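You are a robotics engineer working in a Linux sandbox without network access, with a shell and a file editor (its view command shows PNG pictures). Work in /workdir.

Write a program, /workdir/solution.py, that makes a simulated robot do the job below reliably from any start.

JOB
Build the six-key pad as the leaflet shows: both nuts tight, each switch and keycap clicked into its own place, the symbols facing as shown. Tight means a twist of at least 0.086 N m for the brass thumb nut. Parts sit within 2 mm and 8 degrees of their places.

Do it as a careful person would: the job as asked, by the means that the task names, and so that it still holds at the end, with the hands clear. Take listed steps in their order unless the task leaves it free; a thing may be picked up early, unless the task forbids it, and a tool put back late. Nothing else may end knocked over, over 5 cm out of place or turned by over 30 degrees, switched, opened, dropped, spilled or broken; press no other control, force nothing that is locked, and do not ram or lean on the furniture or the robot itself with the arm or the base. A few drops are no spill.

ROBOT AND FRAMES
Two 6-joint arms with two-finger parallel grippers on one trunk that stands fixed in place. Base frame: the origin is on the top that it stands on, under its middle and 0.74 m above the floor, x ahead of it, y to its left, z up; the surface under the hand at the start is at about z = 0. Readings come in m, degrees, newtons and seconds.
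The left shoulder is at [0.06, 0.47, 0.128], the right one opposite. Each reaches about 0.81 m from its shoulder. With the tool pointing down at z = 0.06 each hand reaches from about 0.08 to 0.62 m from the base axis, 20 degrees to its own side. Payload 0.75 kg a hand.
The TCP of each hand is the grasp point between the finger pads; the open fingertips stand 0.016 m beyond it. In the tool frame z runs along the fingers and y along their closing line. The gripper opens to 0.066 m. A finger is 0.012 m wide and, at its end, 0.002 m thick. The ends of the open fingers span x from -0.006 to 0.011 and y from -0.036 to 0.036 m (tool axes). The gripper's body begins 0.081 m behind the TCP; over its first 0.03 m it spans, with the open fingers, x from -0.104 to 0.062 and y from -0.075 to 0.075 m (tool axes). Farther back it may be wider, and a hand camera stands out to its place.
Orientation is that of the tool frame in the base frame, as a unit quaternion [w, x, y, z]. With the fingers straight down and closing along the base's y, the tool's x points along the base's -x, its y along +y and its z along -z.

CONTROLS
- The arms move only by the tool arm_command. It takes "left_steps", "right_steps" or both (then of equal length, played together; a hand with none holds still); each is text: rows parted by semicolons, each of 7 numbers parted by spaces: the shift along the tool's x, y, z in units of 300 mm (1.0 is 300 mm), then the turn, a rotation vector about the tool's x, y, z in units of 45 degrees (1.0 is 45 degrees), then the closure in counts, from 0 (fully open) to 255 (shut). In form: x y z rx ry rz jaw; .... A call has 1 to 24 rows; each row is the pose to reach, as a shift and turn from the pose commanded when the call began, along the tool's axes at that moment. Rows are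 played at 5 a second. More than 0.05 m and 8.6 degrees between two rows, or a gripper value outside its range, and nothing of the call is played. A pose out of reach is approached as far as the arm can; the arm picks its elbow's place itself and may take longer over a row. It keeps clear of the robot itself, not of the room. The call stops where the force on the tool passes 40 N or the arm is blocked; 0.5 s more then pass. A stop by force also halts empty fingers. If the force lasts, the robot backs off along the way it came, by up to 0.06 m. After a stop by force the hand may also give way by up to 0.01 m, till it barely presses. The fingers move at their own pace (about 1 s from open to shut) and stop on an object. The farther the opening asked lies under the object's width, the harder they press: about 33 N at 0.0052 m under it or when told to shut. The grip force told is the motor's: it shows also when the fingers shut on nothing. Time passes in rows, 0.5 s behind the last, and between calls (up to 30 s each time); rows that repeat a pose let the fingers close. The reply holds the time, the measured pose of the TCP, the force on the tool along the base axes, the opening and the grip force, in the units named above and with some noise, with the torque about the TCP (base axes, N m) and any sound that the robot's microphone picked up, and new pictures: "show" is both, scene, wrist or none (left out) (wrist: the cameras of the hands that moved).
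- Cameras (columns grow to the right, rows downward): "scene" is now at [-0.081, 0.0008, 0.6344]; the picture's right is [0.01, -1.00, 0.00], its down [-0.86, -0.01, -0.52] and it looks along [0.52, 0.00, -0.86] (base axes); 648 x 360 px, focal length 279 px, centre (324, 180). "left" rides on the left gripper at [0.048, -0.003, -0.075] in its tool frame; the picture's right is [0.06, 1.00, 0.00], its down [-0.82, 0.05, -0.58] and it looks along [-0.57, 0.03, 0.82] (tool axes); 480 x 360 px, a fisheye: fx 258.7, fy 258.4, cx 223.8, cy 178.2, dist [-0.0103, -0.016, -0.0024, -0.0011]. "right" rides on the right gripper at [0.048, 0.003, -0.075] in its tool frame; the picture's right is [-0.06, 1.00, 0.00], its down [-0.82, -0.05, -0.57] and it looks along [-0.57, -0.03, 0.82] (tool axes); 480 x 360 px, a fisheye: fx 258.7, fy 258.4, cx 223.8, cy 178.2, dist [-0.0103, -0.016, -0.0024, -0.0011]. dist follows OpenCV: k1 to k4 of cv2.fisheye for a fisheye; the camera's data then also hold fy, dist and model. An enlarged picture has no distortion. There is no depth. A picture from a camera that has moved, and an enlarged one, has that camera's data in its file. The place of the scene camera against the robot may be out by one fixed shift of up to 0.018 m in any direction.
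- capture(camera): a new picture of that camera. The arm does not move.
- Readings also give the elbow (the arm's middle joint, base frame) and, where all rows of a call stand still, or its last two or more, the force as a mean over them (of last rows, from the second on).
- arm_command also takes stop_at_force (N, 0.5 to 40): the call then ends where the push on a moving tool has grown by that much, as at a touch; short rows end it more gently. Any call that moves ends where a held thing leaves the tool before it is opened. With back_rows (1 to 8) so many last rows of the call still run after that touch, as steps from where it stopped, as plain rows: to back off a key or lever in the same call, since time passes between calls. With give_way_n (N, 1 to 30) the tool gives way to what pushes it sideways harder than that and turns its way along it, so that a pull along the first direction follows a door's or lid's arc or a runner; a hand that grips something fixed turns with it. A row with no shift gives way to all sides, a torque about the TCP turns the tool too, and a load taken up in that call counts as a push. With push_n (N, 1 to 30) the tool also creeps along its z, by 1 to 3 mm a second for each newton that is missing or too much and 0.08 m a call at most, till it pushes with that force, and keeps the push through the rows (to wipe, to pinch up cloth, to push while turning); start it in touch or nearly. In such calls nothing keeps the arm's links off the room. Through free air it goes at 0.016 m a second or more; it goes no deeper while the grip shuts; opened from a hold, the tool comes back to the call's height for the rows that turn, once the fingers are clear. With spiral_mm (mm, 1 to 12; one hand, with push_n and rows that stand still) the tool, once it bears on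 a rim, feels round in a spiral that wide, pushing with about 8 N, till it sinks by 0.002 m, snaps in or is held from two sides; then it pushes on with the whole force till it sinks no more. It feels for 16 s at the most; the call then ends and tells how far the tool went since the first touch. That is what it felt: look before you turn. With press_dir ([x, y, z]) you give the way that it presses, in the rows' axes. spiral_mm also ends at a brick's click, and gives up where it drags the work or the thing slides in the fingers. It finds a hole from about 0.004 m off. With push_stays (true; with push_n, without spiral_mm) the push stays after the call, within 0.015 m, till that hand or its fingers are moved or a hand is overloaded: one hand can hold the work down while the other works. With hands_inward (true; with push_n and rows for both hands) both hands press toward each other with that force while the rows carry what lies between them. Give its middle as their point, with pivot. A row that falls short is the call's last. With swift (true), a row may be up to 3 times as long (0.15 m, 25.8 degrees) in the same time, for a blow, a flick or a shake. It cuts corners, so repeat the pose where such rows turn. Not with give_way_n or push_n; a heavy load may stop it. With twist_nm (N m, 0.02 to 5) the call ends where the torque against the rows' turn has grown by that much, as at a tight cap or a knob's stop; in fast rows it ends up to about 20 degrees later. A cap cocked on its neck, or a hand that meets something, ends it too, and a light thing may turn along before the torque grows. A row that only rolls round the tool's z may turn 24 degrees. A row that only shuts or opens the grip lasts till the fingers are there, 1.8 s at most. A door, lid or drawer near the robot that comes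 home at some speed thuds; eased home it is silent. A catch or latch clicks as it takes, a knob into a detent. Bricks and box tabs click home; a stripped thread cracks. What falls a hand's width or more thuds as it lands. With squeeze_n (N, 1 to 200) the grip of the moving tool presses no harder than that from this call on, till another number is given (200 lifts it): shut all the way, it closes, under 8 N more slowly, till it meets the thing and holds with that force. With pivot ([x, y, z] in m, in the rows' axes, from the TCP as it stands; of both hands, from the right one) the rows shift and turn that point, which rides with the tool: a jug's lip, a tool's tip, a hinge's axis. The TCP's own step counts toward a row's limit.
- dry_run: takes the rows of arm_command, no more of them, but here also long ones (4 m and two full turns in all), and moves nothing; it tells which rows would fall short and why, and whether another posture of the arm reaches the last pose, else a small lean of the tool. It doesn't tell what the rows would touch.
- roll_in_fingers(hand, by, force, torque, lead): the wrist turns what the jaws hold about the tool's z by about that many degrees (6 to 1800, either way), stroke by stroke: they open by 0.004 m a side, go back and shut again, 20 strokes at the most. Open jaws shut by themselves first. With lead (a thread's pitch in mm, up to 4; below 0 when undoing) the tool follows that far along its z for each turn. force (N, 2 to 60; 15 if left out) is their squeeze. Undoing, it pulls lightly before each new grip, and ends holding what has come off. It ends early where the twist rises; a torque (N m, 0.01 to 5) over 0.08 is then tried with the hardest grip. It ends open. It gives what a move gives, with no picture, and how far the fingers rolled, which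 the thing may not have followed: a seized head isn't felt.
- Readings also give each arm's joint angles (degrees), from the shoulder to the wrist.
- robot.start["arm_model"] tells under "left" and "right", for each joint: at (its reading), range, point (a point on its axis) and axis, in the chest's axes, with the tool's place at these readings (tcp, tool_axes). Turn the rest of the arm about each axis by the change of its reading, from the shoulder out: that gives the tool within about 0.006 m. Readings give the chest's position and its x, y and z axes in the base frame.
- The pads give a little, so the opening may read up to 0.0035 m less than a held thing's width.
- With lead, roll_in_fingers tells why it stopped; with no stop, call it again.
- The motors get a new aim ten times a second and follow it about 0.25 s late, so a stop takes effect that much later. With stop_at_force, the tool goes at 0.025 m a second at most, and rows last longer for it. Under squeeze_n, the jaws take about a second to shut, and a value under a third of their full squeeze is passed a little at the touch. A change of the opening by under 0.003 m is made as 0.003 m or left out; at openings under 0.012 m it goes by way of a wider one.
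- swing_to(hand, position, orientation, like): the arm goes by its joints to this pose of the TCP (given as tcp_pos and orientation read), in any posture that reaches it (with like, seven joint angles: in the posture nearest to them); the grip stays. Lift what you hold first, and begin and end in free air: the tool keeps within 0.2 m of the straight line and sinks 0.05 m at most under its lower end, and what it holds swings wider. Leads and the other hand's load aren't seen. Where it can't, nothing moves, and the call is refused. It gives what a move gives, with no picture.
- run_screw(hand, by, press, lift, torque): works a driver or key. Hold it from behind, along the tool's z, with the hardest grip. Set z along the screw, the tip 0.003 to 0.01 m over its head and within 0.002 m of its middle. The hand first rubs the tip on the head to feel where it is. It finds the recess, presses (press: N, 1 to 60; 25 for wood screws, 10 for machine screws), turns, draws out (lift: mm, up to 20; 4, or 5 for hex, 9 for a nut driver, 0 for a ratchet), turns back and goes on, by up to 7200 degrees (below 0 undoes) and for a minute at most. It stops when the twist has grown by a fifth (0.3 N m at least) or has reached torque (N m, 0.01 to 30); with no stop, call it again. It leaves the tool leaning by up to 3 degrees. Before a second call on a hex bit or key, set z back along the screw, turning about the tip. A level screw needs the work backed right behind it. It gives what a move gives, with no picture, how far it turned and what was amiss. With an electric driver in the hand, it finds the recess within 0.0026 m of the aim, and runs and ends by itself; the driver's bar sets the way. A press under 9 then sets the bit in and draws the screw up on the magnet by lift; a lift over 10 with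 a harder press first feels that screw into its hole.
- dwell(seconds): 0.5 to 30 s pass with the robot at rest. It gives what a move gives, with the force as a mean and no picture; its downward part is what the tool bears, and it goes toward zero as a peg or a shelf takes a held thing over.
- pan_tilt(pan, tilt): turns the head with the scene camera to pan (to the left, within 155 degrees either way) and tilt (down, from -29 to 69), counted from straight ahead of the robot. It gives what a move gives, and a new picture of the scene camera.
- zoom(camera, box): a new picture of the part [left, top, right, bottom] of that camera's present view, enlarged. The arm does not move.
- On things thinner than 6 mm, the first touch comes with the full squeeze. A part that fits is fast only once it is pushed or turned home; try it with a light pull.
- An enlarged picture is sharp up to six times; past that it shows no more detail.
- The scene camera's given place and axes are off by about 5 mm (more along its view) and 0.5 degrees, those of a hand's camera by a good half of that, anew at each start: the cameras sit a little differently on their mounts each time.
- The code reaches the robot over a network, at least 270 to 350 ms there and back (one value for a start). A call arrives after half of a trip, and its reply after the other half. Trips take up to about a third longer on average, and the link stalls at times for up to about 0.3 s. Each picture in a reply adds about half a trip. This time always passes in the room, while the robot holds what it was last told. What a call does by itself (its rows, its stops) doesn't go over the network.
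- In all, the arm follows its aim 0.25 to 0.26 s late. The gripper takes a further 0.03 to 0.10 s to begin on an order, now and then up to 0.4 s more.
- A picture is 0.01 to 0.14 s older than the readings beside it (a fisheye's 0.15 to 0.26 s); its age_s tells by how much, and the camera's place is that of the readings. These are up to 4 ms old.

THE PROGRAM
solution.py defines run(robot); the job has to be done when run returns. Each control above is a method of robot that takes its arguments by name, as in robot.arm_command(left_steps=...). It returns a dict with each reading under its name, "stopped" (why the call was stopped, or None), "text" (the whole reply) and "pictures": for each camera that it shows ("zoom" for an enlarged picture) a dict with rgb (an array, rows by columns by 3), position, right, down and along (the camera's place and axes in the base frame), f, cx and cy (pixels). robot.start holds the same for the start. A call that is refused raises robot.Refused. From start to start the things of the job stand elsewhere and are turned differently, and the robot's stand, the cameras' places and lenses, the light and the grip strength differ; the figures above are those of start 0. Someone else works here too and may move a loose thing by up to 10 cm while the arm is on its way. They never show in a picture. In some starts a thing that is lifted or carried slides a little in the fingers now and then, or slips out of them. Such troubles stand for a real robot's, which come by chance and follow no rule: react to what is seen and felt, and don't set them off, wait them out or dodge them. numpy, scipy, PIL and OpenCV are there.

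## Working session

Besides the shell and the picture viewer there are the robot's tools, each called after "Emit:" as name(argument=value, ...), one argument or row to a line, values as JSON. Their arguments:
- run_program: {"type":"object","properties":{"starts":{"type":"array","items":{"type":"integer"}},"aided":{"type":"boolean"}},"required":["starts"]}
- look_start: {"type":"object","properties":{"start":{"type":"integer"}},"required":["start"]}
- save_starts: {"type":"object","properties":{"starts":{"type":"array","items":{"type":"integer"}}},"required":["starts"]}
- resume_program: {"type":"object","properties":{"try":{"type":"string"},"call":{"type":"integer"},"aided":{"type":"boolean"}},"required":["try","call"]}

Start 0 reads:
time: 0.0
left_tcp_pos: [0.4167, 0.405, 0.2566]
left_orientation: [-0.007, 0.001, 1.0, 0.002]
left_wrist_force: [-0.1, -0.6, 0.6]
left_wrist_torque: [0.02, 0.0, -0.02]
left_finger_gap: 0.0661
left_gripper_force: 0.1
left_joint angles: [10.4, 1.4, 0.0, 82.9, -0.1, 96.5, 10.2]
left_elbow: [0.1259, 0.4581, 0.4259]
right_tcp_pos: [0.2889, 0.0019, 0.2124]
right_orientation: [-0.003, -0.002, 1.0, -0.008]
right_wrist_force: [0.3, 0.9, -0.2]
right_wrist_torque: [-0.01, 0.02, -0.02]
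right_finger_gap: 0.0661
right_gripper_force: 0.1
right_joint angles: [64.1, 42.4, 0.0, 27.5, 0.0, 111.1, 63.9]
right_elbow: [0.1671, -0.248, 0.3089]
chest position: [0.0001, -0.0001, 0.1281]
chest axes: [[1.0, 0.0, 0.0], [0.0, 1.0, 0.0], [0.0, 0.0, 1.0]]
head pan, tilt: [0.5, 58.9]
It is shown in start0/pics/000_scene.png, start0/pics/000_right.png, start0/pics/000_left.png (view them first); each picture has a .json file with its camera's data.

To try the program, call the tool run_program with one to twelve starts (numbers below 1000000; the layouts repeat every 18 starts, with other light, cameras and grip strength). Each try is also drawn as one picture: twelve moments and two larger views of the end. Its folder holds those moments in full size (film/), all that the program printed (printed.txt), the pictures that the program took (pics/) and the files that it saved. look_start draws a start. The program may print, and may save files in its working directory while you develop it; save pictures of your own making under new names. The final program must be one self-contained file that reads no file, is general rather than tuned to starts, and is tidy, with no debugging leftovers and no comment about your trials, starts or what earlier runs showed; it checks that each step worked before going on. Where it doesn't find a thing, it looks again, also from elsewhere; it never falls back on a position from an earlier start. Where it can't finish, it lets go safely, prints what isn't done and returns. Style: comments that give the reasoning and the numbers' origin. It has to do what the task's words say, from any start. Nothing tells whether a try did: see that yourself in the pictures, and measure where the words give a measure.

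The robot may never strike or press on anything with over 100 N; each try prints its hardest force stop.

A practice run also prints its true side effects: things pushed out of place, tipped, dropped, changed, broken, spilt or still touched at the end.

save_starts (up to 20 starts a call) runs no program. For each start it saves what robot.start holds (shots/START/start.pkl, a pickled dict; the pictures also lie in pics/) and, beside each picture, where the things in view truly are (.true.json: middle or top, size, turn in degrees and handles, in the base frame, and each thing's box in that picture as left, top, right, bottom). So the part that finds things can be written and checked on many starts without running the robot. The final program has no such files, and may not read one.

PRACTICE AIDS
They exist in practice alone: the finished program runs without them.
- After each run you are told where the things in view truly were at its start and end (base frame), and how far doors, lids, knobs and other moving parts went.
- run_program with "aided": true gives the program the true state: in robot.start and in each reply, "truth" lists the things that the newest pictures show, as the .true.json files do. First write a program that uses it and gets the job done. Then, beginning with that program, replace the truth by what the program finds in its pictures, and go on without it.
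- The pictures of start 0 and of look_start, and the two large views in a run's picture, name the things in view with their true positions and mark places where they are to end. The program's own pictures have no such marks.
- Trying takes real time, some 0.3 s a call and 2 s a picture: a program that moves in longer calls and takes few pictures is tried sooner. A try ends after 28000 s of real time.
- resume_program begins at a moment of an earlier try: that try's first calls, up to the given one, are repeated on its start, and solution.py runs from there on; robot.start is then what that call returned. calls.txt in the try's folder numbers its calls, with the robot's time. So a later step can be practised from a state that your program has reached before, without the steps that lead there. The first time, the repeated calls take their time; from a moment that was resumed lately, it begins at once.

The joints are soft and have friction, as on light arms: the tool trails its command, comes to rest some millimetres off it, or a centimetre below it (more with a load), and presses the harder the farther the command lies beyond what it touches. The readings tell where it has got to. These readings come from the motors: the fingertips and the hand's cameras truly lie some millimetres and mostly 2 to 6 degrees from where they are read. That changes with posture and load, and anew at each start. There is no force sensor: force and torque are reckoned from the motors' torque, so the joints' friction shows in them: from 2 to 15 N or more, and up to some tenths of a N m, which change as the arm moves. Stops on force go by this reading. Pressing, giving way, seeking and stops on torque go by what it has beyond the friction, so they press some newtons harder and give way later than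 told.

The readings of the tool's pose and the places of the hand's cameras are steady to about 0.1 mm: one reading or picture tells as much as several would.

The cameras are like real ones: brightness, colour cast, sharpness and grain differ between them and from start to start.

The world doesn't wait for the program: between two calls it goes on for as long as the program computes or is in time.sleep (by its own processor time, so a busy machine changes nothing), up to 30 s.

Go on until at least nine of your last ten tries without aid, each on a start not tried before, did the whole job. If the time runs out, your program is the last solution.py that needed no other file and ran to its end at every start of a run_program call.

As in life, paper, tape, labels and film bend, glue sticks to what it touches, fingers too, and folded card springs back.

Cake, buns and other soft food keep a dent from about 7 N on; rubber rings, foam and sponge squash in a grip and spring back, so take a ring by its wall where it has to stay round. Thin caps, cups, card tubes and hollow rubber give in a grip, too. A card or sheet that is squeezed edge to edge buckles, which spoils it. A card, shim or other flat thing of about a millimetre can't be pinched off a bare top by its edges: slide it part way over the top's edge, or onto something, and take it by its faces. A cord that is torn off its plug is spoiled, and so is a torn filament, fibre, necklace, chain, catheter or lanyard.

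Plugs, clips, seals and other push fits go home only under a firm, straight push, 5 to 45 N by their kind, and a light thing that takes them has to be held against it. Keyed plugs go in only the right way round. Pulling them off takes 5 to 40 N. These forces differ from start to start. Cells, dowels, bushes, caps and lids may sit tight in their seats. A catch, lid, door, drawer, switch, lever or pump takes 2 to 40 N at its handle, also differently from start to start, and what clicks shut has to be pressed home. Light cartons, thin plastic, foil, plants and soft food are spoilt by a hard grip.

```bash
cd /workdir; ls -laR . | head -50; cat start0/pics/*.json; nproc; free -g; python3 -V
```

```text
.:
total 16
drwxr-xr-x  4 agent agent 4096 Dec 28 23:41 .
drwxr-xr-x 22 root  root  4096 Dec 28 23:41 ..
drwxr-xr-x  2 agent agent 4096 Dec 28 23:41 pics
drwxr-xr-x  3 agent agent 4096 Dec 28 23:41 start0

./pics:
total 8
drwxr-xr-x 2 agent agent 4096 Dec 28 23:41 .
drwxr-xr-x 4 agent agent 4096 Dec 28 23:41 ..

./start0:
total 12
drwxr-xr-x 3 agent agent 4096 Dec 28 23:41 .
drwxr-xr-x 4 agent agent 4096 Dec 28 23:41 ..
drwxr-xr-x 2 agent agent 4096 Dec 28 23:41 pics

./start0/pics:
total 884
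drwxr-xr-x 2 agent agent   4096 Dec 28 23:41 .
drwxr-xr-x 3 agent agent   4096 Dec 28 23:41 ..
-rw-r--r-- 1 agent agent    276 Jan  1  1970 000_left.json
-rw-r--r-- 1 agent agent 259744 Jan  1  1970 000_left.png
-rw-r--r-- 1 agent agent    276 Jan  1  1970 000_right.json
-rw-r--r-- 1 agent agent 254885 Jan  1  1970 000_right.png
-rw-r--r-- 1 agent agent    194 Jan  1  1970 000_scene.json
-rw-r--r-- 1 agent agent 361309 Jan  1  1970 000_scene.png
{"position": [0.3697, 0.4014, 0.3327], "right": [-0.0583, 0.9983, 0.0052], "down": [0.8241, 0.0452, 0.5647], "along": [0.5635, 0.0371, -0.8252], "f": 258.7, "cx": 223.8, "cy": 178.2, "fy": 258.4, "dist": [-0.0103, -0.016, -0.0024, -0.0011], "model": "fisheye", "age_s": 0.201}{"position": [0.2415, 0.0064, 0.2897], "right": [0.0567, 0.9983, -0.0154], "down": [0.821, -0.0378, 0.5698], "along": [0.5682, -0.045, -0.8216], "f": 258.7, "cx": 223.8, "cy": 178.2, "fy": 258.4, "dist": [-0.0103, -0.016, -0.0024, -0.0011], "model": "fisheye", "age_s": 0.159}{"position": [-0.081, 0.0008, 0.6344], "right": [0.0094, -1.0, 0.0], "down": [-0.8566, -0.008, -0.5159], "along": [0.5159, 0.0048, -0.8566], "f": 279.1, "cx": 324.0, "cy": 180.0, "age_s": 0.043}2
               total        used        free      shared  buff/cache   available
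Mem:               3           0           3           0           0           3
Swap:              0           0           0
Python 3.13.15
```

View /workdir/start0/pics/000_scene.png

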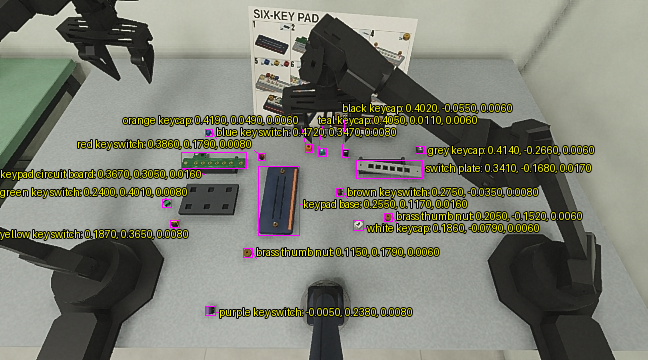

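View /workdir/start0/pics/000_right.png

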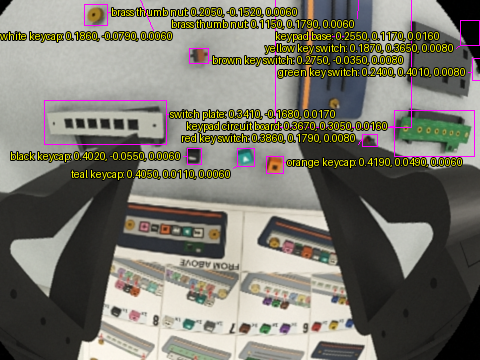

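View /workdir/start0/pics/000_left.png

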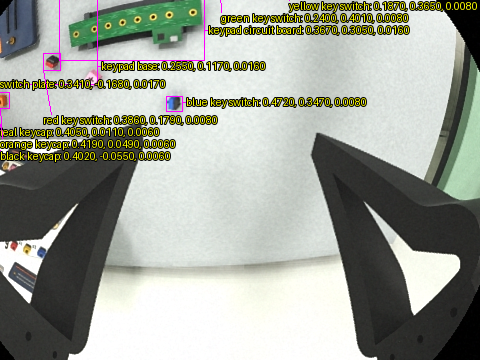

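Emit:
save_starts(
  starts=[0,1,2,3,4,5,6,7,8,9,10,11,12,13,14,15,16,17],
)

```text
shots/0: start.pkl, pics/000_scene.true.json, pics/000_right.true.json, pics/000_left.true.json
shots/1: start.pkl, pics/000_scene.true.json, pics/000_right.true.json, pics/000_left.true.json
shots/2: start.pkl, pics/000_scene.true.json, pics/000_right.true.json, pics/000_left.true.json
shots/3: start.pkl, pics/000_scene.true.json, pics/000_right.true.json, pics/000_left.true.json
shots/4: start.pkl, pics/000_scene.true.json, pics/000_right.true.json, pics/000_left.true.json
shots/5: start.pkl, pics/000_scene.true.json, pics/000_right.true.json, pics/000_left.true.json
shots/6: start.pkl, pics/000_scene.true.json, pics/000_right.true.json, pics/000_left.true.json
shots/7: start.pkl, pics/000_scene.true.json, pics/000_right.true.json, pics/000_left.true.json
shots/8: start.pkl, pics/000_scene.true.json, pics/000_right.true.json, pics/000_left.true.json
shots/9: start.pkl, pics/000_scene.true.json, pics/000_right.true.json, pics/000_left.true.json
shots/10: start.pkl, pics/000_scene.true.json, pics/000_right.true.json, pics/000_left.true.json
shots/11: start.pkl, pics/000_scene.true.json, pics/000_right.true.json, pics/000_left.true.json
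shots/12: start.pkl, pics/000_scene.true.json, pics/000_right.true.json, pics/000_left.true.json
shots/13: start.pkl, pics/000_scene.true.json, pics/000_right.true.json, pics/000_left.true.json
shots/14: start.pkl, pics/000_scene.true.json, pics/000_right.true.json, pics/000_left.true.json
shots/15: start.pkl, pics/000_scene.true.json, pics/000_right.true.json, pics/000_left.true.json
shots/16: start.pkl, pics/000_scene.true.json, pics/000_right.true.json, pics/000_left.true.json
shots/17: start.pkl, pics/000_scene.true.json, pics/000_right.true.json, pics/000_left.true.json
```

```bash
cd /workdir; ls -R shots/0; cat shots/0/pics/000_scene.true.json; echo; python3 -c "
import pickle
d=pickle.load(open('shots/0/start.pkl','rb'))
for k,v in d.items():
    if k=='pictures':
        for c,p in v.items(): print(c,{a:(b if a!='rgb' else b.shape) for a,b in p.items()})
    else: print(k,':',v)
"; pip list 2>/dev/null
```

```text
shots/0:
pics
start.pkl

shots/0/pics:
000_left.json
000_left.png
000_left.true.json
000_right.json
000_right.png
000_right.true.json
000_scene.json
000_scene.png
000_scene.true.json
{"time_s": 0.0, "things": [{"name": "keypad base", "centre": [0.255, 0.117, 0.016], "size": [0.19, 0.084, 0.031], "yaw": -2.0, "tilt": 0, "foot_top_z": [0.0, 0.031], "box": [258, 166, 299, 235]}, {"name": "keypad circuit board", "centre": [0.367, 0.305, 0.016], "size": [0.17, 0.05, 0.005], "yaw": -90.0, "tilt": 0, "foot_top_z": [0.014, 0.019], "box": [181, 152, 246, 168]}, {"name": "switch plate", "centre": [0.341, -0.168, 0.017], "size": [0.17, 0.032, 0.005], "yaw": -98.0, "tilt": 0, "foot_top_z": [0.014, 0.019], "box": [356, 160, 422, 178]}, {"name": "brass thumb nut", "centre": [0.205, -0.152, 0.006], "size": [0.018, 0.018, 0.012], "yaw": -167.0, "tilt": 0, "foot_top_z":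 [0.0, 0.012], "box": [384, 213, 392, 221]}, {"name": "brass thumb nut", "centre": [0.115, 0.179, 0.006], "size": [0.018, 0.018, 0.012], "yaw": -179.0, "tilt": 0, "foot_top_z": [0.0, 0.012], "box": [243, 248, 252, 257]}, {"name": "red key switch", "centre": [0.386, 0.179, 0.008], "size": [0.016, 0.016, 0.019], "yaw": -36.0, "tilt": 101, "foot_top_z": [-0.002, 0.017], "box": [258, 153, 265, 160]}, {"name": "yellow key switch", "centre": [0.187, 0.365, 0.008], "size": [0.016, 0.016, 0.019], "yaw": -5.0, "tilt": 101, "foot_top_z": [-0.002, 0.017], "box": [170, 220, 179, 227]}, {"name": "blue key switch", "centre": [0.472, 0.347, 0.008], "size": [0.016, 0.016, 0.019], "yaw": -100.0, "tilt": 101, "foot_top_z": [-0.002, 0.017], "box": [205, 129, 212, 136]}, {"name": "brown key switch", "centre": [0.275, -0.035, 0.008], "size": [0.016, 0.016, 0.019], "yaw": 92.0, "tilt": 101, "foot_top_z": [-0.002, 0.017], "box": [336, 188, 343, 196]}, {"name": "green key switch", "centre": [0.24, 0.401, 0.008], "size": [0.016, 0.016, 0.019], "yaw": -135.0, "tilt": 101, "foot_top_z": [-0.002, 0.017], "box": [162, 199, 171, 207]}, {"name": "purple key switch", "centre": [-0.005, 0.238, 0.008], "size": [0.016, 0.016, 0.019], "yaw": 104.0, "tilt": 101, "foot_top_z": [-0.002, 0.017], "box": [205, 306, 215, 315]}, {"name": "white keycap", "centre": [0.186, -0.079, 0.006], "size": [0.018, 0.018, 0.011], "yaw": 136.0, "tilt": 0, "foot_top_z": [0.0, 0.011], "box": [353, 220, 363, 230]}, {"name": "teal keycap", "centre": [0.405, 0.011, 0.006], "size": [0.018, 0.018, 0.011], "yaw": -164.0, "tilt": 0, "foot_top_z": [0.0, 0.011], "box": [318, 148, 326, 156]}, {"name": "grey keycap", "centre": [0.414, -0.266, 0.006], "size": [0.018, 0.018, 0.011], "yaw": 2.0, "tilt": 0, "foot_top_z": [0.0, 0.011], "box": [415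, 146, 424, 153]}, {"name": "orange keycap", "centre": [0.419, 0.049, 0.006], "size": [0.018, 0.018, 0.011], "yaw": -13.0, "tilt": 0, "foot_top_z": [0.0, 0.011], "box": [305, 144, 312, 152]}, {"name": "black keycap", "centre": [0.402, -0.055, 0.006], "size": [0.018, 0.018, 0.011], "yaw": -96.0, "tilt": 0, "foot_top_z": [0.0, 0.011], "box": [342, 149, 349, 157]}]}
stopped : None
text : time: 0.0
left_tcp_pos: [0.4167, 0.405, 0.2566]
left_orientation: [-0.007, 0.001, 1.0, 0.002]
left_wrist_force: [-0.1, -0.6, 0.6]
left_wrist_torque: [0.02, 0.0, -0.02]
left_finger_gap: 0.0661
left_gripper_force: 0.1
left_joint angles: [10.4, 1.4, 0.0, 82.9, -0.1, 96.5, 10.2]
left_elbow: [0.1259, 0.4581, 0.4259]
right_tcp_pos: [0.2889, 0.0019, 0.2124]
right_orientation: [-0.003, -0.002, 1.0, -0.008]
right_wrist_force: [0.3, 0.9, -0.2]
right_wrist_torque: [-0.01, 0.02, -0.02]
right_finger_gap: 0.0661
right_gripper_force: 0.1
right_joint angles: [64.1, 42.4, 0.0, 27.5, 0.0, 111.1, 63.9]
right_elbow: [0.1671, -0.248, 0.3089]
chest position: [0.0001, -0.0001, 0.1281]
chest axes: [[1.0, 0.0, 0.0], [0.0, 1.0, 0.0], [0.0, 0.0, 1.0]]
head pan, tilt: [0.5, 58.9]
time : 0.0
left_tcp_pos : [0.4167, 0.405, 0.2566]
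left_orientation : [-0.007, 0.001, 1.0, 0.002]
left_wrist_force : [-0.1, -0.6, 0.6]
left_wrist_torque : [0.02, 0.0, -0.02]
left_finger_gap : 0.0661
left_gripper_force : 0.1
left_joint angles : [10.4, 1.4, 0.0, 82.9, -0.1, 96.5, 10.2]
left_elbow : [0.1259, 0.4581, 0.4259]
right_tcp_pos : [0.2889, 0.0019, 0.2124]
right_orientation : [-0.003, -0.002, 1.0, -0.008]
right_wrist_force : [0.3, 0.9, -0.2]
right_wrist_torque : [-0.01, 0.02, -0.02]
right_finger_gap : 0.0661
right_gripper_force : 0.1
right_joint angles : [64.1, 42.4, 0.0, 27.5, 0.0, 111.1, 63.9]
right_elbow : [0.1671, -0.248, 0.3089]
chest position : [0.0001, -0.0001, 0.1281]
chest axes : [[1.0, 0.0, 0.0], [0.0, 1.0, 0.0], [0.0, 0.0, 1.0]]
head pan, tilt : [0.5, 58.9]
scene {'position': array([-0.081 ,  0.0008,  0.6344]), 'right': array([ 0.0094, -1.    ,  0.    ]), 'down': array([-0.8566, -0.008 , -0.5159]), 'along': array([ 0.5159,  0.0048, -0.8566]), 'f': 279.1, 'cx': 324.0, 'cy': 180.0, 'age_s': 0.043, 'rgb': (360, 648, 3)}
right {'position': array([0.2415, 0.0064, 0.2897]), 'right': array([ 0.0567,  0.9983, -0.0154]), 'down': array([ 0.821 , -0.0378,  0.5698]), 'along': array([ 0.5682, -0.045 , -0.8216]), 'f': 258.7, 'cx': 223.8, 'cy': 178.2, 'fy': 258.4, 'dist': array([-0.0103, -0.016 , -0.0024, -0.0011]), 'model': 'fisheye', 'age_s': 0.159, 'rgb': (360, 480, 3)}
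left {'position': array([0.3697, 0.4014, 0.3327]), 'right': array([-0.0583,  0.9983,  0.0052]), 'down': array([0.8241, 0.0452, 0.5647]), 'along': array([ 0.5635,  0.0371, -0.8252]), 'f': 258.7, 'cx': 223.8, 'cy': 178.2, 'fy': 258.4, 'dist': array([-0.0103, -0.016 , -0.0024, -0.0011]), 'model': 'fisheye', 'age_s': 0.201, 'rgb': (360, 480, 3)}
arm_model : {'left': {'at': [10.36, 1.4, 0.0, 82.89, -0.06, 96.54, 10.24], 'range': [[-175.0, 175.0], [-104.0, 70.0], [0.0, 0.0], [2.0, 178.0], [-175.0, 175.0], [-105.0, 126.0], [-175.0, 175.0]], 'point': [[0.06, 0.47, -0.048], [0.06, 0.47, 0.0], [0.06, 0.47, 0.0], [0.1258, 0.458, 0.2985], [0.3216, 0.4222, 0.3184], [0.4194, 0.4043, 0.3283], [0.418, 0.4047, 0.2236]], 'axis': [[0.0, 0.0, -1.0], [0.1798, 0.9837, 0.0], [0.0, 0.0, 0.0], [0.1798, 0.9837, 0.0], [-0.9788, 0.1789, -0.0993], [0.1797, 0.9837, 0.001], [0.0142, -0.0036, 0.9999]], 'slides': [False, False, False, False, False, False, False], 'tcp': [0.4167, 0.405, 0.1286], 'tool_axes': [[-0.9999, 0.0012, 0.0134], [0.0012, 1.0, 0.0036], [-0.0134, 0.0036, -0.9999]]}, 'right': {'at': [64.13, 42.41, 0.0, 27.55, 0.04, 111.09, 63.89], 'range': [[-175.0, 175.0], [-104.0, 70.0], [0.0, 0.0], [2.0, 178.0], [-175.0, 175.0], [-105.0, 126.0], [-175.0, 175.0]], 'point': [[0.06, -0.47, -0.048], [0.06, -0.47, 0.0], [0.06, -0.47, 0.0], [0.1675, -0.2484, 0.1814], [0.2495, -0.0794, 0.25], [0.2905, 0.0052, 0.2842], [0.2896, 0.0035, 0.1795]], 'axis': [[0.0, 0.0, 1.0], [-0.8998, 0.4364, 0.0], [0.0, 0.0, 0.0], [-0.8998, 0.4364, 0.0], [0.4099, 0.8452, 0.3428], [-0.8999, 0.4362, 0.0007], [-0.0085, -0.016, -0.9998]], 'slides': [False, False, False, False, False, False, False], 'tcp': [0.2888, 0.002, 0.0845], 'tool_axes': [[-1.0, -0.0035, 0.0077], [-0.0036, 0.9999, -0.0159], [-0.0077, -0.016, -0.9998]]}}
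```

```bash
cd /workdir; python3 -c "
from PIL import Image
import pickle
ims=[]
for s in range(18):
    d=pickle.load(open(f'shots/{s}/start.pkl','rb'))
    ims.append(Image.fromarray(d['pictures']['scene']['rgb']))
for k in range(3):
    M=Image.new('RGB',(648*2,360*3))
    for i in range(6): M.paste(ims[k*6+i],((i%2)*648,(i//2)*360))
    M.save(f'/tmp/m{k}.png')
"
```

```text
(no output)
```

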